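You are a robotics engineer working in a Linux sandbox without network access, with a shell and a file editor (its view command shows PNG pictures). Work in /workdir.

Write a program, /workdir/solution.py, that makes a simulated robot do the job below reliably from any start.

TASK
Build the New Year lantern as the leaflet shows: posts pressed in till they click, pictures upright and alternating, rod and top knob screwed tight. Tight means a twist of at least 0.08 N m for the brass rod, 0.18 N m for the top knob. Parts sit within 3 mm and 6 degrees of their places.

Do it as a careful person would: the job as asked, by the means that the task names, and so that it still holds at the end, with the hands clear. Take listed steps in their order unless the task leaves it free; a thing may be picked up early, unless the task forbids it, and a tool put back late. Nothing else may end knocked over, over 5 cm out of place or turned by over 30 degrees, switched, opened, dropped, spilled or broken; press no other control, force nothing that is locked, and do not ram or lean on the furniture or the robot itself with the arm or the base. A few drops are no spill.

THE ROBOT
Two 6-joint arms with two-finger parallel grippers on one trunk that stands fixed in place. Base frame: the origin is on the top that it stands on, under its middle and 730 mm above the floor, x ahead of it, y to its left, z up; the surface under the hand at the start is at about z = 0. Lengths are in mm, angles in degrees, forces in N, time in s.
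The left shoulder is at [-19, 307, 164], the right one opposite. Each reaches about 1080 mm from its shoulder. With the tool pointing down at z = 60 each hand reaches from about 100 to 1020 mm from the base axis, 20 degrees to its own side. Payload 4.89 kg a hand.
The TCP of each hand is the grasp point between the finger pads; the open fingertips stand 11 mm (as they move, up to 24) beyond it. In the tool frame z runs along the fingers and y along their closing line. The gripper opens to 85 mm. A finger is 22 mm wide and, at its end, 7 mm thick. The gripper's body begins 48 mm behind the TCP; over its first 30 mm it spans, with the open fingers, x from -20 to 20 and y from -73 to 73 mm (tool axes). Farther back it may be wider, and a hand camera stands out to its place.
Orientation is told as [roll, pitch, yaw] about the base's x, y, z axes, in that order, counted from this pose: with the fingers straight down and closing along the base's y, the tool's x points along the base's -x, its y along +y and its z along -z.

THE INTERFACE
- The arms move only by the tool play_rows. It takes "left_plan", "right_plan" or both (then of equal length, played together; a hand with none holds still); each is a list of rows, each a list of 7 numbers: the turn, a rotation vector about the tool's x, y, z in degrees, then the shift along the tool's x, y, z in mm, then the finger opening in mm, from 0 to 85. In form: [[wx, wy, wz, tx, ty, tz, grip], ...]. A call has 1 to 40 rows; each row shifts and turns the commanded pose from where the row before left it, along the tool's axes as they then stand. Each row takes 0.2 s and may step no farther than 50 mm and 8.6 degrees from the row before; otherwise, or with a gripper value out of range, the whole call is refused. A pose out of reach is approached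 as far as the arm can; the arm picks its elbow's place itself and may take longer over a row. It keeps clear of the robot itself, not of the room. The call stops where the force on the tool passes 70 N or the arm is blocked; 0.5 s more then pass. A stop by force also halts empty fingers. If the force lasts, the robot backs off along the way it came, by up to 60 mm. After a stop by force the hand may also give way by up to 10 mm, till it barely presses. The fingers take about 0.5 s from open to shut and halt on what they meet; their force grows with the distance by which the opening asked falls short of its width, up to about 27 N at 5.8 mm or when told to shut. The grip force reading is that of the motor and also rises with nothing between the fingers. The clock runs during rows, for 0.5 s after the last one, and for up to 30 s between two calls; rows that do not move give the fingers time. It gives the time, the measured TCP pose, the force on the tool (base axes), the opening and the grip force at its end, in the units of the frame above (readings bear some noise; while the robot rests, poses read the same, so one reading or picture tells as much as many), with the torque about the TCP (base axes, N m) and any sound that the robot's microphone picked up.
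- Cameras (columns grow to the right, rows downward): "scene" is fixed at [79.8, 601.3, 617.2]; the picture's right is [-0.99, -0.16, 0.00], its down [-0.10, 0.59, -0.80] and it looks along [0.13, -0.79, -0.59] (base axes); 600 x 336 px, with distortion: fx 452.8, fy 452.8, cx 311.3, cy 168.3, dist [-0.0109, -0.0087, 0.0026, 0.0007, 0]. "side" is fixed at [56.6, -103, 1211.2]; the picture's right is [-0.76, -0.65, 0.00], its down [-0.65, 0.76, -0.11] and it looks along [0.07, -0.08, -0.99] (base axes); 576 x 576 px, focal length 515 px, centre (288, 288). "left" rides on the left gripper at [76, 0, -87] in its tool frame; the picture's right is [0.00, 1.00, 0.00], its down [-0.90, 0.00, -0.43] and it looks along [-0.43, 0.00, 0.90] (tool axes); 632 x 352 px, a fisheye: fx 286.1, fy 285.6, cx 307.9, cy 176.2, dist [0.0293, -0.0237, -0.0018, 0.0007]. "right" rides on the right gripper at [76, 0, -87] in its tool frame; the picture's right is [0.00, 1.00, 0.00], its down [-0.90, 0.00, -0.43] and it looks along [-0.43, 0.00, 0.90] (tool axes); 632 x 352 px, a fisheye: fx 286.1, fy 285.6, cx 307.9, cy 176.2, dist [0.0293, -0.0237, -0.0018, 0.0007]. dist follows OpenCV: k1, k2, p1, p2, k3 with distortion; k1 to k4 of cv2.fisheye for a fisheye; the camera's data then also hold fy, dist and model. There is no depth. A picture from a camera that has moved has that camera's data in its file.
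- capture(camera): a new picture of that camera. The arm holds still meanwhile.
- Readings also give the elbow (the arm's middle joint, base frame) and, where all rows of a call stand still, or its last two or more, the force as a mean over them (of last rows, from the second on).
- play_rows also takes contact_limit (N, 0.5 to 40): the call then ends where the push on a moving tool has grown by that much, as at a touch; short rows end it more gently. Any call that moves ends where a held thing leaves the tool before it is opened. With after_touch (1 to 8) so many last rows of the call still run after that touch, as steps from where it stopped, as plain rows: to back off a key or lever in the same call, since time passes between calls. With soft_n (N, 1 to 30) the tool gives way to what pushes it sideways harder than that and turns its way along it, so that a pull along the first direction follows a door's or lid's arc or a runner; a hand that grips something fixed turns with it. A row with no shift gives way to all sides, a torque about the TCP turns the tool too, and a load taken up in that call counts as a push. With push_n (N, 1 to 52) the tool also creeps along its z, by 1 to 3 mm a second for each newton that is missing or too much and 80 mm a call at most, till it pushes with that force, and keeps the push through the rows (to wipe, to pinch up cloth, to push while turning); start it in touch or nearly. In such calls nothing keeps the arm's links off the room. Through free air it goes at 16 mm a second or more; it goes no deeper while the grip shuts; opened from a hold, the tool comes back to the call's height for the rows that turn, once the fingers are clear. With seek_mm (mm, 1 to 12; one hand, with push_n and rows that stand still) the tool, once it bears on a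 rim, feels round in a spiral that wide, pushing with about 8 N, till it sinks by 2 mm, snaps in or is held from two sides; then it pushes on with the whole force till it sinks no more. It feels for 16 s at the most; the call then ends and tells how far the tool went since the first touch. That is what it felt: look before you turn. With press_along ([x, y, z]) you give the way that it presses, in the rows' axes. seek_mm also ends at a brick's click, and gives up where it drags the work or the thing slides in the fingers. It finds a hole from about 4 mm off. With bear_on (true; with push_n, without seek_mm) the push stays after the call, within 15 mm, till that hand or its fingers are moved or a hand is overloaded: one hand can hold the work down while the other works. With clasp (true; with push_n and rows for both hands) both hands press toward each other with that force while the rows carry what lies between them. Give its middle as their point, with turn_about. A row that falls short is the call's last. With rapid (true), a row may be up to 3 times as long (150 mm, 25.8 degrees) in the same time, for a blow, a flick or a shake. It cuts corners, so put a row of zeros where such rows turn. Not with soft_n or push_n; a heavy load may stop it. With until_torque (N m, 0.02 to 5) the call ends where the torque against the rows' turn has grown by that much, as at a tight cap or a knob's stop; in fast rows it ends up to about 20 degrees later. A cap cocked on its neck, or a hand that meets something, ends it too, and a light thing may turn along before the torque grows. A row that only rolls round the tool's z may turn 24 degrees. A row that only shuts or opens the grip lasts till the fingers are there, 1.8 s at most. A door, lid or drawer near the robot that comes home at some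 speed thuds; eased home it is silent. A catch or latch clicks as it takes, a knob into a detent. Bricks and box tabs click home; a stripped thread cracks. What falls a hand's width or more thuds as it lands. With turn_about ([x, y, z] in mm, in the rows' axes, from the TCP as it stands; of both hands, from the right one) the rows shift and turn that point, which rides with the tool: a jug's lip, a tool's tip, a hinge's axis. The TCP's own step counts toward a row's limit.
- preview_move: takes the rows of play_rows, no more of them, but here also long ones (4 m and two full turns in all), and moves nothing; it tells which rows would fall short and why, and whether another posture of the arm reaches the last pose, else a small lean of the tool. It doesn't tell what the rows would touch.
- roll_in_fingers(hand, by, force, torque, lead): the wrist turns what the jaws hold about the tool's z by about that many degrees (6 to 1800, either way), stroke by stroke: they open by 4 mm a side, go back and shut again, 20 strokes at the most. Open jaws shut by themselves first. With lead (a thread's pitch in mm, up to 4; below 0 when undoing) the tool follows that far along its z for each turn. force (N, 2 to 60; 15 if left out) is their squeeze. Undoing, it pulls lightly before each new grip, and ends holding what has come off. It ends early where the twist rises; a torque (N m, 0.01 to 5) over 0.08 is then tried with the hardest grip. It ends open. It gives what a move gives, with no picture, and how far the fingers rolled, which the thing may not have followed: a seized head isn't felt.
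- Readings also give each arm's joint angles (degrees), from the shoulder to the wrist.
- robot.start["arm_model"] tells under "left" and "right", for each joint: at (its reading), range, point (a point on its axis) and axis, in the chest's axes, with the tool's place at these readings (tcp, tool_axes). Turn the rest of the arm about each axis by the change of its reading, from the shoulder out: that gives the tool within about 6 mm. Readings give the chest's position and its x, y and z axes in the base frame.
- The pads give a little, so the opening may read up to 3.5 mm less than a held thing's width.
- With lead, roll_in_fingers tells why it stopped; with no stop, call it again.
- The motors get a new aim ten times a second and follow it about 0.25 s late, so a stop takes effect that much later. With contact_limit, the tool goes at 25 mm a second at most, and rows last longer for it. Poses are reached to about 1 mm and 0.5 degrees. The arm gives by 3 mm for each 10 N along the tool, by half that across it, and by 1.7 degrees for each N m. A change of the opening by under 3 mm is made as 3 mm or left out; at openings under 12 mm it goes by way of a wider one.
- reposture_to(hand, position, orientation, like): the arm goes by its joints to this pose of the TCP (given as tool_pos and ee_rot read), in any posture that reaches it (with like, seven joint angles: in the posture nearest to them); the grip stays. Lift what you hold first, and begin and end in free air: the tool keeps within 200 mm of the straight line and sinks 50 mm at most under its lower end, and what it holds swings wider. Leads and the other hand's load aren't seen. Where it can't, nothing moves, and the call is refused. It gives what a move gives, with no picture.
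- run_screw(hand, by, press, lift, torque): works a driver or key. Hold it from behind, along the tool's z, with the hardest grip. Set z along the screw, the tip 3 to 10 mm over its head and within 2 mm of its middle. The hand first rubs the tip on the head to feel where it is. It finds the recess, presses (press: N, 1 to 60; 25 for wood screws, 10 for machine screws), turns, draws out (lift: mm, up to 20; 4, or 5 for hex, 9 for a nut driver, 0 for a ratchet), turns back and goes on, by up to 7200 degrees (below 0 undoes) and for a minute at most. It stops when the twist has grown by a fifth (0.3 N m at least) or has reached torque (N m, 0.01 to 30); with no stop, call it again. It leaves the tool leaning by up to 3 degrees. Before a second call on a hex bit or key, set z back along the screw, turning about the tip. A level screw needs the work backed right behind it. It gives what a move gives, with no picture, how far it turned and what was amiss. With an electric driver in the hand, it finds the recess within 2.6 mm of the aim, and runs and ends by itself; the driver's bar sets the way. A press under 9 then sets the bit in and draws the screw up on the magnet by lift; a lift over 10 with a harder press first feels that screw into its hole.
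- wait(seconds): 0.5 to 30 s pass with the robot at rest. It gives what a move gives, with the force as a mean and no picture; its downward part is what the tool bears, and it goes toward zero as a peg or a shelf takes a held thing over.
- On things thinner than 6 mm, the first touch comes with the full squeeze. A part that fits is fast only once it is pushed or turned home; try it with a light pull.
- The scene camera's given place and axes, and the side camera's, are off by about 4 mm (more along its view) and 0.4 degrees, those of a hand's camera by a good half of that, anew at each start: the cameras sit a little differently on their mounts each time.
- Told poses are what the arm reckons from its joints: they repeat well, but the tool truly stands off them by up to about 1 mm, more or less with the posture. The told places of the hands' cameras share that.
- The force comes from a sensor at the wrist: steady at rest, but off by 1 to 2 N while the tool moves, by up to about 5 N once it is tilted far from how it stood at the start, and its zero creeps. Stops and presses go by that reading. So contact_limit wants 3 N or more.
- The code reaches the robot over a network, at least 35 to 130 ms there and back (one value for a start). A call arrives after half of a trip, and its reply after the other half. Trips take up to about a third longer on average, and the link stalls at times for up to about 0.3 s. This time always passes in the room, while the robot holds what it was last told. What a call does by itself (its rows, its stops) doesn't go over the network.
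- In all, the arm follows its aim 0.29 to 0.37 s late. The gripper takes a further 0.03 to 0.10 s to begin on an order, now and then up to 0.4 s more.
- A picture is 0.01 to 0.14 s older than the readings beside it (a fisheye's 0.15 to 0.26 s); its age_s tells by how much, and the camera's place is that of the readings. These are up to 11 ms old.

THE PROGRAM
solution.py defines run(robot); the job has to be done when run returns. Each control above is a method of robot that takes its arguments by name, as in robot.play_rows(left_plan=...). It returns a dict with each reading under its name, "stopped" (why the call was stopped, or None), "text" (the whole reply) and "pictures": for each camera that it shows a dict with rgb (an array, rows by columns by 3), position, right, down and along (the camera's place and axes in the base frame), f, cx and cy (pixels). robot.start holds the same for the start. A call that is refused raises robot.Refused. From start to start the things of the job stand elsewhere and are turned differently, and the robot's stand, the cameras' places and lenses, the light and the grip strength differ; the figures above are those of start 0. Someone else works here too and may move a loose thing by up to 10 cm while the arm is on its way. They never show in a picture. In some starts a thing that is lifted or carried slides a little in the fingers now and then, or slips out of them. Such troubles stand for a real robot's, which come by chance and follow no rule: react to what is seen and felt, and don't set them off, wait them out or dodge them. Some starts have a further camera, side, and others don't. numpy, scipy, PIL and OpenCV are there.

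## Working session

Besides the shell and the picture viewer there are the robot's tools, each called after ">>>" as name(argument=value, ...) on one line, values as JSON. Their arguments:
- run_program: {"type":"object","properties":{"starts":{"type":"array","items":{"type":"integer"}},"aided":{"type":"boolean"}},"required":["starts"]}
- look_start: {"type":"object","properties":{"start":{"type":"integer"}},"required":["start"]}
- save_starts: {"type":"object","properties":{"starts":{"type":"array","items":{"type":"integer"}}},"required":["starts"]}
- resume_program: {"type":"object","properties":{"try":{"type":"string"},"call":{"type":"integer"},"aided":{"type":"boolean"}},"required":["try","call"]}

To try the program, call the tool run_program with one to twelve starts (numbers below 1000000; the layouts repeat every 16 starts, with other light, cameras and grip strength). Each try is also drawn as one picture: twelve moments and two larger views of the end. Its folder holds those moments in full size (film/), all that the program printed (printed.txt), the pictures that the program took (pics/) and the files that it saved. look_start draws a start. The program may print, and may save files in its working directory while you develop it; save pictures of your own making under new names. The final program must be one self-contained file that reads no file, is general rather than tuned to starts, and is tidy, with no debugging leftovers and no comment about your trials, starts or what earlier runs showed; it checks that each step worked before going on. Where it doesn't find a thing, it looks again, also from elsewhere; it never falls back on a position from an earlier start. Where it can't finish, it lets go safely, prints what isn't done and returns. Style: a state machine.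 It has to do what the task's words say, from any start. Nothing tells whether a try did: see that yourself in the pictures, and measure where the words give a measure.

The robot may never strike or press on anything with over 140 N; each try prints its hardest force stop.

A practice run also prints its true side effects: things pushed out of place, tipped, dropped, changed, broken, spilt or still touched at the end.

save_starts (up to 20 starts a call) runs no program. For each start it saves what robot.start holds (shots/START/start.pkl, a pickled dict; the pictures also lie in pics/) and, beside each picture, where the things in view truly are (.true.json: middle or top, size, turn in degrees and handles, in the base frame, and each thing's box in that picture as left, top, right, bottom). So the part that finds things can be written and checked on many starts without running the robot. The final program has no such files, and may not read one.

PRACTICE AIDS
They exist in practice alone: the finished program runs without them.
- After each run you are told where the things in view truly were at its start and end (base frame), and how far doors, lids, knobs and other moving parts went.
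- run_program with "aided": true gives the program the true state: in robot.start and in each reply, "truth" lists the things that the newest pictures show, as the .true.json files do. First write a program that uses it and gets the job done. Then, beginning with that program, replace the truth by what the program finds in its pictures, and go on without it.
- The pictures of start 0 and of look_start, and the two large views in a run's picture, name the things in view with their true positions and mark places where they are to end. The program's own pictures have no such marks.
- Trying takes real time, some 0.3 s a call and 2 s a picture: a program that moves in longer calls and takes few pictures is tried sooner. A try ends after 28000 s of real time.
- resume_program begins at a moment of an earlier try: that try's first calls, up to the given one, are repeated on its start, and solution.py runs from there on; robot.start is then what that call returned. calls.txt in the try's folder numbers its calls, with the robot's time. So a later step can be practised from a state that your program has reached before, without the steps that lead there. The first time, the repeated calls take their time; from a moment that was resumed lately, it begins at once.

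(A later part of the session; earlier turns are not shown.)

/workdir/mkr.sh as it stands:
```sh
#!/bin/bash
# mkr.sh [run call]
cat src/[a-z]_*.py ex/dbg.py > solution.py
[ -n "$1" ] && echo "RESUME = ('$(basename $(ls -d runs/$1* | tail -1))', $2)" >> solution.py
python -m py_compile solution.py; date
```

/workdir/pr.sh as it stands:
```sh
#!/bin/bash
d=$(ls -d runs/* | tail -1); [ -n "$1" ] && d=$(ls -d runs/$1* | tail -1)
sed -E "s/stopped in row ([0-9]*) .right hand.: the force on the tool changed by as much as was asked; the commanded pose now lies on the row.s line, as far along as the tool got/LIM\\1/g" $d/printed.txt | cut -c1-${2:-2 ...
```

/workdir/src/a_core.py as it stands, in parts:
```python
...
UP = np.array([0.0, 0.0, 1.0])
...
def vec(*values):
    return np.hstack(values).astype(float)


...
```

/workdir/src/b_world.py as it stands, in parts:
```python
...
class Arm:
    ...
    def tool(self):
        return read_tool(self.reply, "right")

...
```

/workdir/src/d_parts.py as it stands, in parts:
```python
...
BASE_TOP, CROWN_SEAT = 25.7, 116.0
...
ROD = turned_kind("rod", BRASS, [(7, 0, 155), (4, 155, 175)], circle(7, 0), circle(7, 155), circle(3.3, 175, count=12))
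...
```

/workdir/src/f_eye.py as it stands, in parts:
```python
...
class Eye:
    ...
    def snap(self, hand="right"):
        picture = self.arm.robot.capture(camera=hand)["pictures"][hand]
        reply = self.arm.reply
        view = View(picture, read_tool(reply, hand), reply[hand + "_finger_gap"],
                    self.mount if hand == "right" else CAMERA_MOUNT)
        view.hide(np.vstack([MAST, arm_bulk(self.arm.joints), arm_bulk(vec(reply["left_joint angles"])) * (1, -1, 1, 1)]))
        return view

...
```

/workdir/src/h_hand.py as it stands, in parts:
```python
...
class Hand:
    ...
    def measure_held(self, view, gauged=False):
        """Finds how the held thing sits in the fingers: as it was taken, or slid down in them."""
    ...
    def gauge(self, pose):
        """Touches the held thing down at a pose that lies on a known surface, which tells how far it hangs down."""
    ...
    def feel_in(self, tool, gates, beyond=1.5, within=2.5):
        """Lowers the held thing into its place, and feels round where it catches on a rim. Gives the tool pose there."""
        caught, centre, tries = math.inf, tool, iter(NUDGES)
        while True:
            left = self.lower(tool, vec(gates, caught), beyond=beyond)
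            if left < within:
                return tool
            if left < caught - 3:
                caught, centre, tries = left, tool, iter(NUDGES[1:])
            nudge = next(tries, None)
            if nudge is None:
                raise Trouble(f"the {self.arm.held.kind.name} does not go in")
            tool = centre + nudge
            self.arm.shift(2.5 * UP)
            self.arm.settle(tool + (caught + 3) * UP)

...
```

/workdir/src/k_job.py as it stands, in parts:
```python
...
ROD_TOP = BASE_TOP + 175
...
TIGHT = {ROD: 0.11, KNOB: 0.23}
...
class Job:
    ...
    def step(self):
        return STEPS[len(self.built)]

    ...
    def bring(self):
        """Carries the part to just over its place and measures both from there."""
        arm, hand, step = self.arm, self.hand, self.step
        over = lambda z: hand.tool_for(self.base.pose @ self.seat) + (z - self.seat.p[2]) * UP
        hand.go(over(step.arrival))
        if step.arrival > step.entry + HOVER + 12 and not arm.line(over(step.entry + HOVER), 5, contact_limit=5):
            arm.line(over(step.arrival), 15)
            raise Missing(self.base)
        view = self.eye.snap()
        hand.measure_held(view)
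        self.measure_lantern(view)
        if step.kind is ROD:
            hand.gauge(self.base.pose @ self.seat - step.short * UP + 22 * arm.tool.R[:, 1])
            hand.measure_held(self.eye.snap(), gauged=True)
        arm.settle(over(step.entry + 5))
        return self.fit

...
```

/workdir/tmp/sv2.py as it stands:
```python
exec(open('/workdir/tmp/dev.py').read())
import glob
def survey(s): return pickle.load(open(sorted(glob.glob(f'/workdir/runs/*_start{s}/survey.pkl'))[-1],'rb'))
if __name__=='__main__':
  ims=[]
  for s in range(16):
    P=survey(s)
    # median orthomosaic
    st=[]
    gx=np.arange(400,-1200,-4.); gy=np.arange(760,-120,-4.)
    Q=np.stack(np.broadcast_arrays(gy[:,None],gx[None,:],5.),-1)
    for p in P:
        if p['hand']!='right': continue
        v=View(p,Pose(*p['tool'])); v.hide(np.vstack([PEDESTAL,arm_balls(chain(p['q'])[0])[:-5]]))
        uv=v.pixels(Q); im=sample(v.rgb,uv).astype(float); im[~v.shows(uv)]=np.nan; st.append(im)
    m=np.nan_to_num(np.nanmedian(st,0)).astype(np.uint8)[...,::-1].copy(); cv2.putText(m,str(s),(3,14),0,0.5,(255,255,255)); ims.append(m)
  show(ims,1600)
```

```bash
cd /workdir; ./pr.sh 031 200 | tail -90; ls runs/031*/ runs/031*/film; cat tmp/mall.sh; wc -l tmp/*.py
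```

```text
[68 327s]   check rod True -0.7
[68 327s] next_step cpu 56
[68 327s]   move light ring [ 498. -878.    0.] z [ 8.  2. -5.] to [ 400.9 -463.6   25.7] z [-2.  8. -5.] merit 1.28
[68 327s] fetch cpu 57
[70 336s]   see light ring ok q 0.85 tone 0.71 moved [6.9 8.  0. ] 0.0 err [-1.1  0.   0. ] yaw 0 tilt 0.0/0
[73 342s]   grasp light ring gap 56.4 F [ 1.6 -2.3  4. ] off [0.1 0.2 0.3]
[74 344s] bring cpu 58
[76 351s]   see light ring ok q 0.68 tone 0.65 moved [-0.1  0.5  0.3] -0.0 err [ 0.2 -0.6  1.2] yaw 0 tilt 0.2/0
[76 351s]   see light ring ok q 0.71 tone 0.64 moved [-0.1  0.8 -0. ] 0.0 err [ 0.2 -0.3  0.8] yaw 0 tilt 0.2/0
[76 351s]   see base ok q 0.81 tone None moved [-0.3 -1.6  0. ] -0.2 err [-1.3 -1.2 -0.5] yaw -0 tilt 0.0/0
[78 355s] fit cpu 58
[80 368s]   stop: stopped in row 18 (right hand): LIM F [1.9 1.  2.2] p [ 402.9 -473.7   48.1]
[80 368s]   lower [-0.1 -0.2  0.9] F [1.9 1.  2.2]
[82 371s] check cpu 58
[83 371s]   see base ok q 0.61 tone None moved [0.3 0.2 0. ] 0.1 err [-0.   0.1 -0.5] yaw -0 tilt 0.0/0
[83 371s]   see light ring ok q 0.88 tone 0.75 moved [-0.7 -1.   1.4] 0.0 err [-0.7 -1.   1.1] yaw 0 tilt 0.5/0
[83 371s]   check light ring True 1.4
[83 371s] next_step cpu 58
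[83 371s]   move shade tube [286. -78.   0.] z [-8. -2. -5.] to [ 401.  -464.9   35.7] z [-2.  8. -5.] merit 1.29
[83 371s] fetch cpu 59
[86 384s]   see shade tube ok q 0.81 tone 0.82 moved [0.1 3.4 0. ] 0.0 err [ 0.1 -0.6  0. ] yaw 0 tilt 0.0/0
[89 390s]   grasp shade tube gap 53.6 F [-0.8  3.2  0.2] off [0.1 0.2 0.3]
[90 391s] bring cpu 60
[92 398s]   see shade tube ok q 0.81 tone 0.78 moved [-0.   0.3 -1.1] -0.0 err [-0.2  0.  -0.6] yaw 0 tilt 0.5/0
[92 398s]   see shade tube ok q 0.77 tone 0.8 moved [0.  0.3 0. ] -0.0 err [-0.2 -0.1  0.5] yaw 0 tilt 0.5/0
[92 398s]   see base ok q 0.56 tone None moved [-0.8  2.4  0. ] 5.0 err [-0.8  2.5 -0.5] yaw 5 tilt 0.0/0
[93 400s] fit cpu 60
[94 408s]   stop: stopped in row 35 (right hand): LIM F [2.1 0.9 1.7] p [ 401.1 -464.5  101.7]
[94 408s]   lower [-0.2  0.6 14.1] F [2.1 0.9 1.7]
[98 412s]   stop: stopped in row 5 (right hand): LIM F [1.8 1.  1.8] p [ 402.  -464.8  102.1]
[98 412s]   lower [ 0.1  0.  14.5] F [1.8 1.  1.8]
[101 416s]   stop: stopped in row 5 (right hand): LIM F [2.1 0.4 1.5] p [ 400.7 -465.4  101.8]
[101 416s]   lower [ 0.   0.1 14.2] F [2.1 0.4 1.5]
[105 420s]   stop: stopped in row 6 (right hand): LIM F [1.9 0.8 1.5] p [ 400.9 -464.6  102.2]
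[105 420s]   lower [-0.4 -0.2 14.6] F [1.9 0.8 1.5]
[108 425s]   stop: stopped in row 13 (right hand): LIM F [1.9 1.2 1.6] p [ 401.1 -465.1   91.9]
[108 425s]   lower [-0.1  0.7  4.3] F [1.9 1.2 1.6]
[112 430s]   stop: stopped in row 6 (right hand): LIM F [1.9 1.  1.8] p [ 401.7 -465.4   91.8]
[112 430s]   lower [-0.2  0.1  4.2] F [1.9 1.  1.8]
[115 433s]   stop: stopped in row 5 (right hand): LIM F [1.9 1.2 1.2] p [ 400.6 -466.    92.1]
[115 433s]   lower [-0.   0.2  4.5] F [1.9 1.2 1.2]
[120 438s]   stop: stopped in row 5 (right hand): LIM F [1.6 1.2 1.5] p [ 401.  -465.4   91.8]
[120 438s]   lower [-0.3 -0.3  4.2] F [1.6 1.2 1.5]
[124 442s]   stop: stopped in row 5 (right hand): LIM F [1.5 1.1 1.5] p [ 401.5 -466.3   91.8]
[124 442s]   lower [0.3 0.2 4.2] F [1.5 1.1 1.5]
[127 446s]   stop: stopped in row 6 (right hand): LIM F [1.9 0.8 1.8] p [ 400.5 -465.3   91.6]
[127 446s]   lower [-0.2  0.2  4. ] F [1.9 0.8 1.8]
[130 449s]   stop: stopped in row 5 (right hand): LIM F [1.5 0.9 1.7] p [ 401.6 -465.6   91.8]
[130 449s]   lower [-0.2  0.6  4.2] F [1.5 0.9 1.7]
[133 453s]   stop: stopped in row 5 (right hand): LIM F [2.1 1.2 1.5] p [ 401.6 -464.7   91.9]
[133 453s]   lower [-0.4 -0.   4.3] F [2.1 1.2 1.5]
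[138 458s]   stop: stopped in row 5 (right hand): LIM F [2.  1.2 1.2] p [ 401.  -467.3   91.9]
[138 458s]   lower [ 0.5 -0.3  4.3] F [2.  1.2 1.2]
[141 461s]   stop: stopped in row 5 (right hand): LIM F [1.6 1.1 1.5] p [ 400.6 -464.6   91.5]
[141 461s]   lower [-0.  -0.   3.9] F [1.6 1.1 1.5]
[145 466s]   stop: stopped in row 5 (right hand): LIM F [1.4 1.  1.4] p [ 401.5 -466.8   91.7]
[145 466s]   lower [-0.4  0.3  4.1] F [1.4 1.  1.4]
[149 470s]   stop: stopped in row 5 (right hand): LIM F [2.1 0.6 1.8] p [ 399.8 -465.3   91.8]
[149 470s]   lower [-0.1  0.4  4.2] F [2.1 0.6 1.8]
[155 477s]   stop: stopped in row 5 (right hand): LIM F [2.  1.  1.5] p [ 402.3 -466.    91.8]
[155 477s]   lower [-0.3 -0.1  4.2] F [2.  1.  1.5]
[160 482s]   stop: stopped in row 5 (right hand): LIM F [2.  0.8 1.7] p [ 401.4 -464.    91.8]
[160 482s]   lower [-0.1 -0.3  4.2] F [2.  0.8 1.7]
[165 488s]   stop: stopped in row 5 (right hand): LIM F [2.1 1.4 1.6] p [ 400.9 -466.9   91.5]
[165 488s]   lower [-0.1  1.   3.9] F [2.1 1.4 1.6]
[171 494s]   stop: stopped in row 6 (right hand): LIM F [2.6 0.8 1.6] p [ 399.5 -464.8   91.8]
[171 494s]   lower [-0.1 -0.2  4.2] F [2.6 0.8 1.6]
[177 501s]   stop: stopped in row 5 (right hand): LIM F [1.7 1.1 1.6] p [ 403.  -466.6   91.6]
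[177 501s]   lower [0.1 0.5 4. ] F [1.7 1.1 1.6]
[184 508s]   stop: stopped in row 6 (right hand): LIM F [2.7 0.9 1.5] p [ 399.6 -466.3   91.5]
[184 508s]   lower [0.3 0.4 3.9] F [2.7 0.9 1.5]
[191 516s]   stop: stopped in row 6 (right hand): LIM F [1.4 0.8 1.1] p [ 403.1 -465.1   91.5]
[191 516s]   lower [-0.1 -0.1  3.9] F [1.4 0.8 1.1]
Traceback (most recent call last):
  File "solution.py", line 2006, in run
    try: resume(robot) if RESUME else _run(Spy(robot))
                                      ~~~~^^^^^^^^^^^^
  File "solution.py", line 1940, in run
    job.work(job.wake)
    ~~~~~~~~^^^^^^^^^^
  File "solution.py", line 1935, in work
    state = state()
  File "solution.py", line 1884, in fit
    tool = hand.feel_in(hand.tool_for(goal), vec(step.gates) - self.seat.p[2] if step.gates else (),
  File "solution.py", line 1528, in feel_in
    raise Trouble(f"the {self.arm.held.kind.name} does not go in")
<run_path>.Trouble: the shade tube does not go in
runs/031_start15
191 515.9 s play_rows
runs/031_start15/:
calls.txt
film
film.png
pics
printed.txt
rec.pkl
solution.py

runs/031_start15/film:
00_0s.png
01_18s.png
02_41s.png
03_70s.png
04_115s.png
05_139s.png
06_167s.png
07_237s.png
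08_342s.png
09_408s.png
10_453s.png
11_516s.png
#!/bin/bash
export OMP_NUM_THREADS=1 OPENBLAS_NUM_THREADS=1
echo $@ | tr ' ' '\n' | timeout 300 xargs -P2 -n1 python /workdir/tmp/mock.py 2>&1 | cut -c1-330
   24 tmp/cal.py
   21 tmp/cal2.py
   17 tmp/cal3.py
   40 tmp/col.py
   35 tmp/dev.py
   26 tmp/lay.py
   51 tmp/mock.py
   12 tmp/mont.py
   35 tmp/off.py
    4 tmp/p1.py
    2 tmp/p2.py
   16 tmp/p3.py
   20 tmp/p4.py
   10 tmp/p5.py
   15 tmp/reach.py
   26 tmp/rr.py
   32 tmp/selfc.py
   21 tmp/selfc2.py
   13 tmp/sum.py
    7 tmp/sv.py
   17 tmp/sv2.py
   10 tmp/t.py
   10 tmp/t2.py
   26 tmp/t3.py
   19 tmp/t4.py
    7 tmp/t5.py
   13 tmp/t6.py
   11 tmp/t7.py
    6 tmp/v.py
  546 total
```

View /workdir/runs/031_start15/film.png

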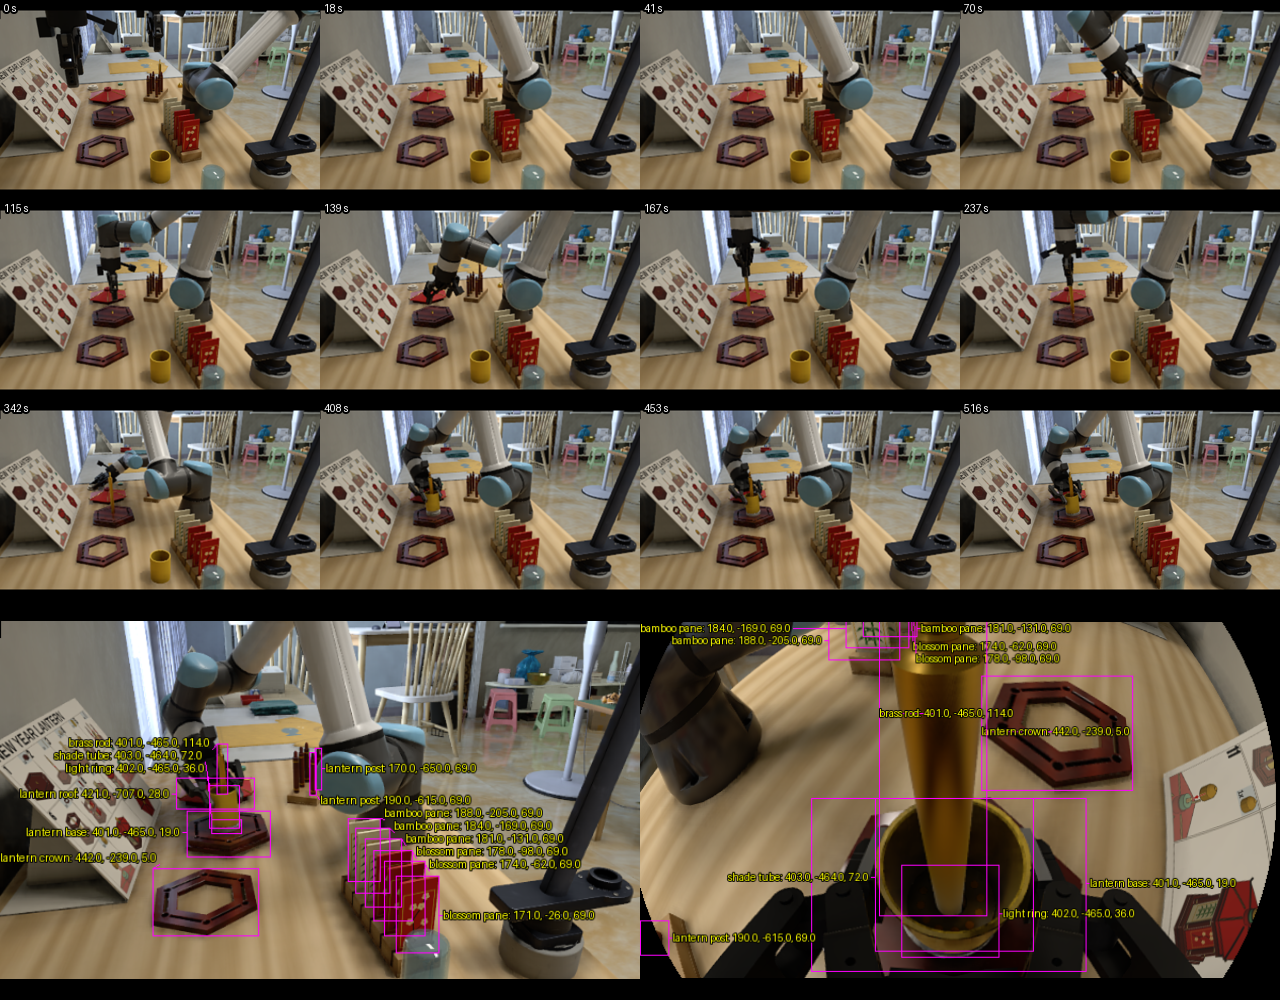

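```bash
cd /workdir; ./pr.sh 031 200 | head -62; cat tmp/mock.py tmp/rr.py tmp/off.py
```

```text
[0 0s] wake cpu 0
[8 8s] survey cpu 0
[26 54s]   stock roof 418,-710 0.68; crown 438,-242 0.79; base 402,-466 0.77; rack 182,-226 0.37; stand 166,-686 0.34; shade 286,-78 0.64; light 498,-878 0.67; jade  346,-914 0.73; top k 10,-794 0.68
[26 54s] clear_rack cpu 27
[28 70s]   see rack ok q 0.90 tone None moved [1.3 0.2 0. ] -0.1 
[28 70s]   see bamboo pane ok q 1.00 tone 0.95 moved [0.  0.1 0. ] 0.2 err [-3.1 -0.6 -0. ] yaw 0 tilt 0.1/0
[31 76s]   grasp bamboo pane gap 4.1 F [-0.4  1.9  1. ] off [ 0.  -0.   0.4]
[35 86s]   see rack ok q 0.72 tone None moved [-0.5 -1.2  0. ] 0.3 
[35 86s] clear_rack cpu 28
[35 86s] place_base cpu 28
[35 86s]   site [ 399.7 -466.2    0. ] 1.16
[35 86s] calibrate cpu 54
[37 115s]   see base ok q 0.78 tone 0.93 moved [1.3 1.9 0. ] -0.1 err [-3.9 -0.3 -0.5] yaw 0 tilt 0.0/0
[49 144s]   calibrate q 0.87 mount [-0.2  1.6  0.4] [-4. -0.  0.] err [-0.8  0.  -0.5] yaw 0 tilt 0.0/0
[49 144s] next_step cpu 55
[49 144s]   move rod [ 141.9 -734.6    5. ] z [  0.   0. -10.] to [ 404.2 -464.    34. ] z [  0.   0. -10.] merit 1.27
[49 144s] fetch cpu 56
[51 150s]   see stand ok q 0.52 tone None moved [5.5 3.8 0. ] -0.6 
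[51 150s]   see rod ok q 0.57 tone 0.81 moved [0. 0. 0.] 0.0 err [-1.1  1.5  0.5] yaw 0 tilt 0.0/1
[54 156s]   grasp rod gap 13.9 F [0.  0.1 1.3] off [ 0.1 -0.1  0.4]
[55 158s] bring cpu 56
[57 165s]   see rod ok q 0.73 tone 0.76 moved [0.  0.2 0.3] -0.0 err [-1.7  0.9  0.6] yaw 0 tilt 0.5/0
[57 165s]   see rod ok q 0.70 tone 0.77 moved [0.8 0.1 0. ] -0.0 err [-1.2  0.5  0.3] yaw 0 tilt 0.6/0
[57 165s]   see base ok q 0.86 tone 0.9 moved [0.1 0.2 0. ] -0.0 err [-0.7  0.2 -0.5] yaw 0 tilt 0.0/0
[59 170s]   stop: stopped in row 15 (right hand): LIM F [-0.1  0.2  0.6] p [ 414.2 -443.9  169.7]
[59 170s]   lower [0.7 0.  0.3] F [-0.1  0.2  0.6]
[61 172s]   see rod ok q 0.69 tone 0.88 moved [ 0.9 -0.3  0. ] -0.0 err [-0.6  0.4  0.3] yaw 0 tilt 0.2/0
[62 175s] fit cpu 56
[63 177s]   stop: stopped in row 6 (right hand): LIM F [-0.9  0.9  0.2] p [ 402.9 -463.8  177.3]
[63 177s]   lower [-0.7 -0.3 -0.6] F [-0.9  0.9  0.2]
[64 237s]   screw None [ 402.3 -464.6  172.7] t: 236.7 left_tool_pos: [45.0, 258.9, 689.3] left_ee_rot: [0.1, 0.0, -29.3] left_contact_force: [-0.5, -0.1, -0.5] left_mean force: [-0.32, -0.13, -0.39] 
[65 305s]   screw None [ 401.9 -464.4  168.6] t: 305.4 left_tool_pos: [45.0, 258.9, 689.3] left_ee_rot: [0.1, 0.0, -29.3] left_contact_force: [-0.5, -0.5, -0.4] left_mean force: [-0.45, -0.2, -0.45] l
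[66 325s]   screw the twist at the wrist rose to the torque asked for [ 401.5 -464.1  169.1] t: 324.7 left_tool_pos: [45.0, 258.9, 689.3] left_ee_rot: [0.1, 0.0, -29.3] left_contact_force: [-0.4, -0.1
[67 327s] check cpu 56
[68 327s]   see base ok q 0.86 tone None moved [-3.3  0.2  0. ] -3.3 err [-1.1  0.4 -0.5] yaw -0 tilt 0.0/0
[68 327s]   see rod ok q 0.82 tone 0.65 moved [-0.  -0.2 -0.7] -0.0 err [-1.   0.3 -1.5] yaw 0 tilt 0.1/0
[68 327s]   check rod True -0.7
[68 327s] next_step cpu 56
[68 327s]   move light ring [ 498. -878.    0.] z [ 8.  2. -5.] to [ 400.9 -463.6   25.7] z [-2.  8. -5.] merit 1.28
[68 327s] fetch cpu 57
[70 336s]   see light ring ok q 0.85 tone 0.71 moved [6.9 8.  0. ] 0.0 err [-1.1  0.   0. ] yaw 0 tilt 0.0/0
[73 342s]   grasp light ring gap 56.4 F [ 1.6 -2.3  4. ] off [0.1 0.2 0.3]
[74 344s] bring cpu 58
[76 351s]   see light ring ok q 0.68 tone 0.65 moved [-0.1  0.5  0.3] -0.0 err [ 0.2 -0.6  1.2] yaw 0 tilt 0.2/0
[76 351s]   see light ring ok q 0.71 tone 0.64 moved [-0.1  0.8 -0. ] 0.0 err [ 0.2 -0.3  0.8] yaw 0 tilt 0.2/0
[76 351s]   see base ok q 0.81 tone None moved [-0.3 -1.6  0. ] -0.2 err [-1.3 -1.2 -0.5] yaw -0 tilt 0.0/0
[78 355s] fit cpu 58
[80 368s]   stop: stopped in row 18 (right hand): LIM F [1.9 1.  2.2] p [ 402.9 -473.7   48.1]
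[80 368s]   lower [-0.1 -0.2  0.9] F [1.9 1.  2.2]
[82 371s] check cpu 58
[83 371s]   see base ok q 0.61 tone None moved [0.3 0.2 0. ] 0.1 err [-0.   0.1 -0.5] yaw -0 tilt 0.0/0
[83 371s]   see light ring ok q 0.88 tone 0.75 moved [-0.7 -1.   1.4] 0.0 err [-0.7 -1.   1.1] yaw 0 tilt 0.5/0
[83 371s]   check light ring True 1.4
[83 371s] next_step cpu 58
[83 371s]   move shade tube [286. -78.   0.] z [-8. -2. -5.] to [ 401.  -464.9   35.7] z [-2.  8. -5.] merit 1.29
[83 371s] fetch cpu 59
[86 384s]   see shade tube ok q 0.81 tone 0.82 moved [0.1 3.4 0. ] 0.0 err [ 0.1 -0.6  0. ] yaw 0 tilt 0.0/0
[89 390s]   grasp shade tube gap 53.6 F [-0.8  3.2  0.2] off [0.1 0.2 0.3]
[90 391s] bring cpu 60
[92 398s]   see shade tube ok q 0.81 tone 0.78 moved [-0.   0.3 -1.1] -0.0 err [-0.2  0.  -0.6] yaw 0 tilt 0.5/0
[92 398s]   see shade tube ok q 0.77 tone 0.8 moved [0.  0.3 0. ] -0.0 err [-0.2 -0.1  0.5] yaw 0 tilt 0.5/0
[92 398s]   see base ok q 0.56 tone None moved [-0.8  2.4  0. ] 5.0 err [-0.8  2.5 -0.5] yaw 5 tilt 0.0/0
exec(open('/workdir/tmp/off.py').read())
import traceback
class Mock:
    def __init__(s,job,q,ql):
        s.job=job; s.q=vec(q); s.tool=tool_at(s.q); s.ql=ql; s.gap=85.; s.t=0; s.calls=0; s.start=job.arm.robot.start; s.width=0; s.worst=vec(99,99,99)
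    def reply(s,stopped=None,text=''):
        e=Rotation.from_matrix(s.tool.R@TOOL_DOWN).as_euler('xyz',degrees=True)
        return {'right_tool_pos':s.tool.p,'right_ee_rot':e,'right_joint angles':s.q,'left_joint angles':s.ql,'right_finger_gap':s.gap,'right_contact_force':[0,0,0],'stopped':stopped,'text':text,'t':s.t}
    def play_rows(s,right_plan,**o):
        s.calls+=1; s.t+=0.5
        for r in right_plan:
            assert norm(r[:3])<=8.6 and norm(r[3:6])<=50,r
            s.tool=s.tool@Pose(r[3:6],turn(r[:3])); s.t+=0.2; q=joints_for(s.tool)
            if q is None: print('   !! unreachable',np.round(s.tool.p))
            else: s.q=q
            s.gap=max(r[6],s.width)
        return s.reply(text='heard: snap' if 'contact_limit' in o else '')
    def roll_in_fingers(s,**k):
        s.gap=s.width+8; s.tool=s.tool-8*UP; s.q=joints_for(s.tool); return s.reply('the twist rose to the torque asked for')
def mock(s,verbose=False,until=None):
    job,P=stock(s); m=Mock(job,vec(np.clip(P[0]['q'][0],-160,40),P[-1]['q'][1:]*0+(-5,0,80,75,90,0)),P[-1]['ql']); job.arm.robot=m; job.arm.reply=m.reply(); job.arm.aim=job.arm.tool
    job.eye.snap=lambda *a:None
    job.eye.measure=lambda *a,**k:True
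    def cal(base):
        start=job.arm.tool.R[:,0]
        for turned, distance, lean in ((0, 190, 0), (80, 300, 0), (160, 190, -20), (240, 190, 0), (240, 230, -55),(300, 200, 25), (40, 230, -50)):
            job.eye.look_at(base.pose((0, 0, BASE_TOP)), distance, bearing(-start) + turned, lean)
    job.eye.calibrate=cal
    g0=job.hand.grasp; l0=job.hand.let_go
    def grasp(thing,grip,way): m.width=grip.width; g0(thing,grip,way)
    def let_go(*a): m.width=0; l0(*a)
    job.hand.gauge=lambda p:None; job.hand.grasp=grasp; job.hand.let_go=let_go
    state=job.clear_rack; t0=time.process_time(); out=[]; LOG.clear(); base0=job.base.pose; rack0=job.rack.pose
    try:
        n=0
        while state and n<200:
            n+=1; t=time.process_time(); name=state.__name__; verbose and print(name,flush=True); state=state(); dt=time.process_time()-t
            if name in('next_step','restand') and state.__name__=='fetch':
                g=job.part.pose@job.move.grip.tool; out.append(f'{job.part.kind.name[:2]}{job.move.merit*10:.0f}')
            if name=='restand': out.append(f'RE:{job.part.kind.name[:4]}'+('(stand)' if job.stand in job.homes else ''))
            if name=='return_holder' or name=='clear_rack' and state.__name__=='clear_rack': out.append(f'slide{np.round(job.rack.pose.gap_to(rack0))}'); img=img if name=='return_holder' else mapimg(job,str(s))
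            if name=='place_base': out.append(f'base{np.round(job.base.pose.gap_to(base0))}'); img=mapimg(job,str(s))
            if dt>8: out.append(f'({name} {dt:.0f}s)')
            if until and len(job.built)>=until: break
    except Trouble as e:
        out.append(f'TROUBLE in {name}: {e}')
        if verbose: traceback.print_exc()
    print(s,f'cpu {time.process_time()-t0:.0f} robot {m.t:.0f} calls {m.calls}',' '.join(out),flush=True)
    return job,(img if 'img' in dir() else mapimg(job,str(s)))
if sys.argv[1:] and sys.argv[0].endswith('mock.py'):
    for s in map(int,sys.argv[1:]): cv2.imwrite(f'/workdir/tmp/map{s}.png',mock(s)[1])
exec(open('/workdir/tmp/off.py').read())
import json
def rundir(r): return sorted(glob.glob(f'/workdir/runs/{r}*'))[-1]
def recs(r): return pickle.load(open(rundir(r)+'/rec.pkl','rb'))
def restore(rec):
    class F: start=pickle.load(open('/workdir/shots/2/start.pkl','rb'))
    job=Job(F); W=job.world
    e=Rotation.from_matrix(rec['tool'][1]@TOOL_DOWN).as_euler('xyz',degrees=True)
    job.arm.reply=dict(F.start,**{'right_tool_pos':rec['tool'][0],'right_ee_rot':e,'right_joint angles':rec['q'],'right_finger_gap':rec['gap']}); job.arm.aim=job.arm.tool; job.arm.opening=rec['opening']
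    for t,(h,s) in zip(W.things,rec['things']):
        t.holder=None if h is None else job.arm if h=='arm' else W.things[h]; t.seat=s and Pose(*s)
        if h=='arm': job.arm.held=t
    W.clutter,W.fixed,job.table_edge=rec['clutter'],rec['fixed'],rec['edge']; job.built=[W.things[k] for k in rec['built']]; job.homes={W.things[k]:Pose(*p) for k,p in (rec['home'] or {}).items()}; job.eye.mount=Pose(*rec['mount'])
    return job
def picture(r,n,hand='right'):
    caps=[int(l.split()[0]) for l in open(rundir(r)+'/calls.txt') if 'capture' in l]; fs=sorted((f[:-4] for f in glob.glob(rundir(r)+'/pics/*.png') if '/000_' not in f),key=lambda f:int(f.split('/')[-1].split('_')[0]))
    f=fs[len(fs)-len(caps)+caps.index(n)]; j=json.load(open(f+'.json')); j['rgb']=cv2.imread(f+'.png')[...,::-1].copy(); return j
def recview(r,rec):
    v=View(picture(r,rec['pic']),Pose(*rec['tool']),rec['gap'],Pose(*rec['mount'])); v.hide(np.vstack([MAST,arm_bulk(rec['q'])])); return v
def overlay(r,rec,scale=2,alone=None,**k):
    job=restore(rec); th=job.world.things[rec['thing']]; v=recview(r,rec)
    mem=[th] if (rec['tone'] is not None if alone is None else alone) else [m for m in job.world.group(th) if m.pose]
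    return draw(v,job.eye.shape_of(mem),Pose(*rec['pose']),scale,label=f"{rec['pic']} {th.kind.name} {rec['q_edges']:.2f}",**k)
if sys.argv[0].endswith('rr.py'):
    r=sys.argv[1]; want=set(map(int,sys.argv[2:]))
    show([overlay(r,x) for x in recs(r) if x['thing'] is not None and x['pic'] in want],1600)
__name__='x'
exec(open('/workdir/tmp/sv2.py').read())
import time
LOG=[]
def note(*a): LOG.append(a)
class FR:
    def __init__(s,st,P):
        s.start=pickle.load(open(f'/workdir/shots/{st}/start.pkl','rb')); p=P[-1]; s.start['right_joint angles']=list(p['q']); s.start['left_joint angles']=list(p['ql'])
def mkview(p):
    v=View(p,Pose(*p['tool']),85,CAMERA_MOUNT); v.hide(np.vstack([MAST,arm_bulk(p['q']),arm_bulk(p['ql'])*(1,-1,1,1)])); return v
def truth(P):
    T={}
    for p in P:
        for t in p['truth']: T[(t['name'],tuple(t['centre']))]=t
    return list(T.values())
def stock(s,fresh=False):
    import os
    P=survey(s); job=Job(FR(s,P)); job.world.fixed=np.vstack([MAST,left_arm_balls(P[-1]['ql'])]); f=f'/workdir/tmp/stock{s}.pkl'
    if fresh or not os.path.exists(f):
        job.take_stock([mkview(p) for p in P]); pickle.dump(([(t.seat.p,t.seat.R) if t.seat else None for t in job.world.things],job.world.clutter,job.table_edge),open(f,'wb'))
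    else:
        seats,job.world.clutter,job.table_edge=pickle.load(open(f,'rb'))
        for t,q in zip(job.world.things,seats): t.seat=q and Pose(*q)
    return job,P
def mapimg(job,label='',k=0.25,extra=()):
    im=np.full((220,400,3),255,np.uint8); px=lambda x,y:(int((420-y)*k),int((780-x)*k))
    def dr(sol,col,fill):
        for x,y,c,s_,hx,hy,r,lo,hi in sol:
            if r>0: cv2.circle(im,px(x,y),max(1,int(r*k)),col(hi),fill)
            else:
                pts=np.array([px(x+a*hx*c-b*hy*s_,y+a*hx*s_+b*hy*c) for a,b in ((1,1),(1,-1),(-1,-1),(-1,1))])
                cv2.fillPoly(im,[pts],col(hi)) if fill<0 else cv2.polylines(im,[pts],True,col(hi))
    dr(job.world.clutter,lambda h:(int(max(0,230-h*.7)),)*3,-1); dr(job.world.known(),lambda h:(0,0,200) if h>80 else (200,80,0),1)
    for e in extra: dr(e,lambda h:(0,170,0),1)
    cv2.circle(im,px(60,-420),int(222*k),(0,160,255)); cv2.circle(im,px(60,-420),int(84*k),(0,160,255),-1); cv2.putText(im,label,(3,14),0,0.5,(0,0,255),2); cv2.rectangle(im,(0,0),(399,219),(0,0,0)); return im
```

```bash
cd /workdir; ls runs; grep -l "left the tool" runs/*/printed.txt; grep -n -B3 -A3 "left the tool" runs/*/printed.txt | cut -c1-260 | head -90
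```

```text
002_start2
004_start11
005_start2
006_start11
006_start12
006_start6
007_start2
008_start2
009_start2
010_start2
011_start2
012_start2
013_start2
014_start2
015_start2
016_start2
017_start2
018_start2
019_start2
020_start2
021_start2
021_start3
022_start18
022_start2
022_start34
022_start50
023_start0
023_start4
024_start0
024_start4
025_start1
025_start10
025_start11
025_start12
025_start13
025_start2
025_start3
025_start5
025_start6
025_start7
025_start8
025_start9
026_start14
026_start15
027_start2
028_start2
029_start2
030_start2
031_start15
runs/020_start2/printed.txt
runs/022_start18/printed.txt
runs/022_start2/printed.txt
runs/022_start34/printed.txt
runs/022_start50/printed.txt
runs/020_start2/printed.txt-57-[('lantern base', [425.0, -412.0, 19.0], -6.0, 0, [0.0, 37.0]), ('lantern crown', [424.0, -412.0, 121.0], 114.0, 0, [116.0, 126.0]), ('lantern roof', [424.0, -412.0, 158.0], 176.0, 3, [123.0, 192.0]), ('jade ring', [159.0, -602.0
runs/020_start2/printed.txt-58-plan 23 26.3 [-74. -10.   0. 153. 129. 111. -56.]
runs/020_start2/printed.txt-59-grip t 859.9 p [ 162.9 -602.9   27.8] F [ 1.1 -1.  -0.2] T [ 0.1   0.12 -0.04] gap 28.8 25.1 None []
runs/020_start2/printed.txt:60:up t 863.2 p [ 163.4 -602.7  169.5] F [ 1.3 -1.1 -0.8] T [ 0.14  0.19 -0.06] gap 0.0 21.0 stopped in row 5 (right hand): the held thing left the tool; the commanded pose is now the measured one ['stopped in row 5 (right hand): th
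runs/020_start2/printed.txt-61-plan 0 58.4 [-20.  -3.   0. 110.  82.  90.  -1.]
runs/020_start2/printed.txt-62-touch t 870.5 p [ 427.2 -414.9  226.8] F [ 1.5 -0.6  0.5] T [ 0.04  0.09 -0.01] gap 0.0 21.2 stopped in row 5 (right hand): the force on the tool changed by as much as was asked; the commanded pose now lies on the row's line, as 
runs/020_start2/printed.txt-63-[ 426.48599364 -414.5871091   209.57687373]
--
runs/022_start18/printed.txt-6-RES 0 25 ok 9.4 4.0 [-1.  0.  0.] 0 None
runs/022_start18/printed.txt-7-RES 0 13 ok 9.4 4.0 [-1. -0.  0.] 0 None
runs/022_start18/printed.txt-8-next pane [272.0, -144.0, 85.0]
runs/022_start18/printed.txt:9:RES -20 17 LOST 1.6 8.0 [-1.  2. 14.] 1 stopped in row 4 (right hand): the held thing left the tool; the commanded pose is now the measured one
runs/022_start18/printed.txt-10-next pane [278.0, -170.0, 69.0]
runs/022_start18/printed.txt-11-RES 20 17 ok 9.4 4.0 [-0.  0.  0.] 0 None
runs/022_start18/printed.txt-12-RES 0 25 ok 9.7 4.0 [0. 0. 0.] 0 None
--
runs/022_start2/printed.txt-1-left [38.0, -10.2, 0.0, 40.2, 30.3, 90.0, 38.0] []
runs/022_start2/printed.txt-2-RES 0 13 ok 9.4 3.8 [ 1.  0. -1.] 0 None
runs/022_start2/printed.txt-3-RES -20 17 ok 9.3 3.8 [1. 0. 1.] 0 None
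runs/022_start2/printed.txt:4:RES 20 17 LOST 3.3 0.0 [   1.    1. -138.] 0 stopped in row 6 (right hand): the held thing left the tool; the commanded pose is now the measured one
runs/022_start2/printed.txt-5-RES 0 25 ok 9.4 3.8 [ 0.  0. -0.] 0 None
runs/022_start2/printed.txt-6-RES 0 13 ok 9.4 3.8 [0. 0. 0.] 0 None
runs/022_start2/printed.txt-7-RES -20 17 ok 9.5 3.8 [ 1. -0.  0.] 0 None
--
runs/022_start2/printed.txt-23-RES -20 17 ok 9.4 3.8 [-0. -0. -0.] 0 None
runs/022_start2/printed.txt-24-RES 20 17 ok 9.4 3.8 [-0.  1. -0.] 0 None
runs/022_start2/printed.txt-25-RES 0 25 ok 9.4 3.8 [ 0.  0. -0.] 0 None
runs/022_start2/printed.txt:26:RES 0 13 LOST 9.4 0.0 [  -4.   73. -150.] 3 stopped in row 11 (right hand): the held thing left the tool; the commanded pose is now the measured one
runs/022_start2/printed.txt-27-next pane [275.0, -232.0, 69.0]
runs/022_start2/printed.txt-28-RES -20 17 ok 9.4 3.8 [ 1. -0. -1.] 0 None
runs/022_start2/printed.txt-29-RES 20 17 ok 9.4 3.8 [ 0.  0. -1.] 0 None
--
runs/022_start34/printed.txt-8-RES 0 13 ok 9.6 4.0 [ 1. -0.  0.] 0 None
runs/022_start34/printed.txt-9-RES -20 17 ok 9.5 4.0 [ 0.  0. -0.] 0 None
runs/022_start34/printed.txt-10-next pane [276.0, -181.0, 85.0]
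runs/022_start34/printed.txt:11:RES 20 17 LOST 1.2 11.2 [ 2.  7. 15.] 6 stopped in row 4 (right hand): the held thing left the tool; the commanded pose is now the measured one
runs/022_start34/printed.txt-12-RES 0 25 ok 9.5 4.0 [ 1.  0. -0.] 0 None
runs/022_start34/printed.txt-13-next pane [277.0, -206.0, 69.0]
runs/022_start34/printed.txt:14:RES 0 13 LOST 3.2 0.0 [   6.   76. -106.] 34 stopped in row 5 (right hand): the held thing left the tool; the commanded pose is now the measured one
runs/022_start34/printed.txt-15-RES -20 17 ok 9.5 4.0 [ 0. -0. -0.] 0 None
runs/022_start34/printed.txt-16-RES 20 17 ok 9.5 4.0 [-1.  0. -0.] 0 None
runs/022_start34/printed.txt-17-next pane [280.0, -243.0, 69.0]
--
runs/022_start50/printed.txt-6-RES 0 25 ok 9.7 4.0 [ 1.  1. -0.] 0 None
runs/022_start50/printed.txt-7-next pane [275.0, -129.0, 69.0]
runs/022_start50/printed.txt-8-RES 0 13 ok 9.7 4.0 [0. 1. 0.] 0 None
runs/022_start50/printed.txt:9:RES -20 17 LOST 3.3 0.0 [  -0.   35. -113.] 3 stopped in row 5 (right hand): the held thing left the tool; the commanded pose is now the measured one
runs/022_start50/printed.txt-10-RES 20 17 ok 9.7 4.0 [ -1.   1. -15.] 2 None
runs/022_start50/printed.txt-11-RES 0 25 ok 9.7 4.0 [-1.  1.  0.] 0 None
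runs/022_start50/printed.txt-12-RES 0 13 ok 9.9 4.0 [ 0.  1. -0.] 0 None
runs/022_start50/printed.txt-13-RES -20 17 ok 9.7 4.0 [-0.  0.  1.] 0 None
runs/022_start50/printed.txt-14-RES 20 17 ok 9.7 4.0 [ 0.  1. -0.] 0 None
runs/022_start50/printed.txt-15-next pane [274.0, -181.0, 85.0]
runs/022_start50/printed.txt:16:RES 0 25 LOST 1.7 7.6 [-2.  1. 13.] 1 stopped in row 4 (right hand): the held thing left the tool; the commanded pose is now the measured one
runs/022_start50/printed.txt-17-next pane [275.0, -204.0, 69.0]
runs/022_start50/printed.txt-18-RES 0 13 ok 9.7 4.0 [ 0.  0. -0.] 0 None
runs/022_start50/printed.txt-19-RES -20 17 ok 9.7 4.0 [ 1.  1. -3.] 0 None
```

```bash
cd /workdir; ls ex; cat tmp/dev.py tmp/sv2.py | cut -c1-250
```

```text
common.py
dbg.py
e1.py
e2.py
e3.py
e4.py
e5.py
e6.py
e7.py
m1.py
m2.py
m3.py
m4.py
m5.py
m6.py
m7.py
m8.py
s1.py
import pickle,sys
import glob
for f in sorted(glob.glob('/workdir/src/[a-z]_*.py')): exec(compile(open(f).read(),f,'exec'))
def load(path):
    P=pickle.load(open(path,'rb')); return {k:View(p,Pose(*p['tool'])) for k,p in P.items()}
def plane_img(v,c,ex,ey,xr,yr,res,grid=10,gam=0.7,label=''):
    gx=np.arange(xr[0],xr[1],res); gy=np.arange(yr[1],yr[0],-res)
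    Q=vec(c)+gx[None,:,None]*ex+gy[:,None,None]*ey; uv=v.pixels(Q).astype(np.float32)
    im=cv2.remap(v.rgb,uv[...,0],uv[...,1],cv2.INTER_CUBIC)[...,::-1]; im=(255*(im/255.)**gam).astype(np.uint8).copy()
    if grid:
      for x in range(int(math.ceil(xr[0]/grid))*grid,xr[1],grid):
        for y in range(int(math.ceil(yr[0]/grid))*grid,yr[1],grid):
            cv2.circle(im,(int(round((x-xr[0])/res)),int(round((yr[1]-y)/res))),1 if x==0 or y==0 else 0,(255,255,0),-1)
    cv2.putText(im,label,(3,14),0,0.5,(255,255,255)); return im
def profile(v,xy,xr,zr,res,**k):
    d=unit(vec(xy[:2],0)-vec(v.camera.p[:2],0)); return plane_img(v,vec(xy[:2],0),np.cross(d,UP),UP,xr,zr,res,**k)
def top(v,xy,z,h,res,**k): return plane_img(v,vec(xy[:2],z),vec(0,-1,0),vec(1,0,0),(-h,h),(-h,h),res,**k)
def tile(ims,W=1500):
    rows=[[]]
    for i in ims:
        if sum(j.shape[1] for j in rows[-1])+i.shape[1]>W: rows.append([])
        rows[-1].append(i)
    out=[]
    for r in rows:
        H=max(i.shape[0] for i in r); r=np.hstack([np.pad(i,((0,H-i.shape[0]),(0,0),(0,0))) for i in r]); out.append(r)
    W=max(r.shape[1] for r in out)
    return np.vstack([np.pad(r,((0,0),(0,W-r.shape[1]),(0,0))) for r in out])
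def show(ims,W=1500,name='a'): cv2.imwrite(f'/workdir/tmp/{name}.png',tile(ims,W))
def draw(v,shape,pose,scale=3,pad=25,gam=.6,label=''):
    o=moved(pose,shape(pose.inverse()(v.camera.p))); px=v.pixels(o[:,:3]); ok=v.shows(px)
    H,W=v.rgb.shape[:2]
    lo=np.clip(px.min(0)-pad,0,[W-20,H-20]).astype(int); hi=np.clip(px.max(0)+pad,lo+20,[W,H]).astype(int)
    im=cv2.resize(v.rgb[lo[1]:hi[1],lo[0]:hi[0],::-1],None,fx=scale,fy=scale,interpolation=cv2.INTER_CUBIC); im=(255*(im/255.)**gam).astype(np.uint8)
    for p,k in zip(px,ok): cv2.circle(im,tuple(np.round((p-lo+.5)*scale-.5).astype(int).tolist()),1 if scale>2 else 0,(0,255,0) if k else (255,0,255),-1)
    cv2.putText(im,label,(3,14),0,0.5,(255,255,255)); return im
exec(open('/workdir/tmp/dev.py').read())
import glob
def survey(s): return pickle.load(open(sorted(glob.glob(f'/workdir/runs/*_start{s}/survey.pkl'))[-1],'rb'))
if __name__=='__main__':
  ims=[]
  for s in range(16):
    P=survey(s)
    # median orthomosaic
    st=[]
    gx=np.arange(400,-1200,-4.); gy=np.arange(760,-120,-4.)
    Q=np.stack(np.broadcast_arrays(gy[:,None],gx[None,:],5.),-1)
    for p in P:
        if p['hand']!='right': continue
        v=View(p,Pose(*p['tool'])); v.hide(np.vstack([PEDESTAL,arm_balls(chain(p['q'])[0])[:-5]]))
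        uv=v.pixels(Q); im=sample(v.rgb,uv).astype(float); im[~v.shows(uv)]=np.nan; st.append(im)
    m=np.nan_to_num(np.nanmedian(st,0)).astype(np.uint8)[...,::-1].copy(); cv2.putText(m,str(s),(3,14),0,0.5,(255,255,255)); ims.append(m)
  show(ims,1600)
```

```bash
cd /workdir; python - <<'E'
import re
p='src/h_hand.py'; s=open(p).read()
s=s.replace("""            if left < within:
                return tool
""","""            if left < max(within, min(gates, default=0) - 3.5):
                return tool
""")
open(p,'w').write(s)
p='src/k_job.py'; s=open(p).read()
s=s.replace("""        if step.kind is ROD:
            hand.gauge(self.base.pose @ self.seat - step.short * UP + 22 * arm.tool.R[:, 1])
            hand.measure_held(self.eye.snap(), gauged=True)
""","""        if step.kind in TIGHT:
            level, aside = (BASE_TOP, 22) if step.kind is ROD else (ROD_TOP, 8.5)
            hand.gauge(self.base.pose @ self.seat + (level - self.seat.p[2]) * UP + aside * arm.tool.R[:, 1])
            hand.measure_held(self.eye.snap(), gauged=True)
""")
s=s.replace("vec(step.gates) - self.seat.p[2] if step.gates else (),","[gate - self.seat.p[2] for gate in step.gates],")
open(p,'w').write(s)
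E
./mkr.sh
```

```text
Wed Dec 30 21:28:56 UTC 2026
```

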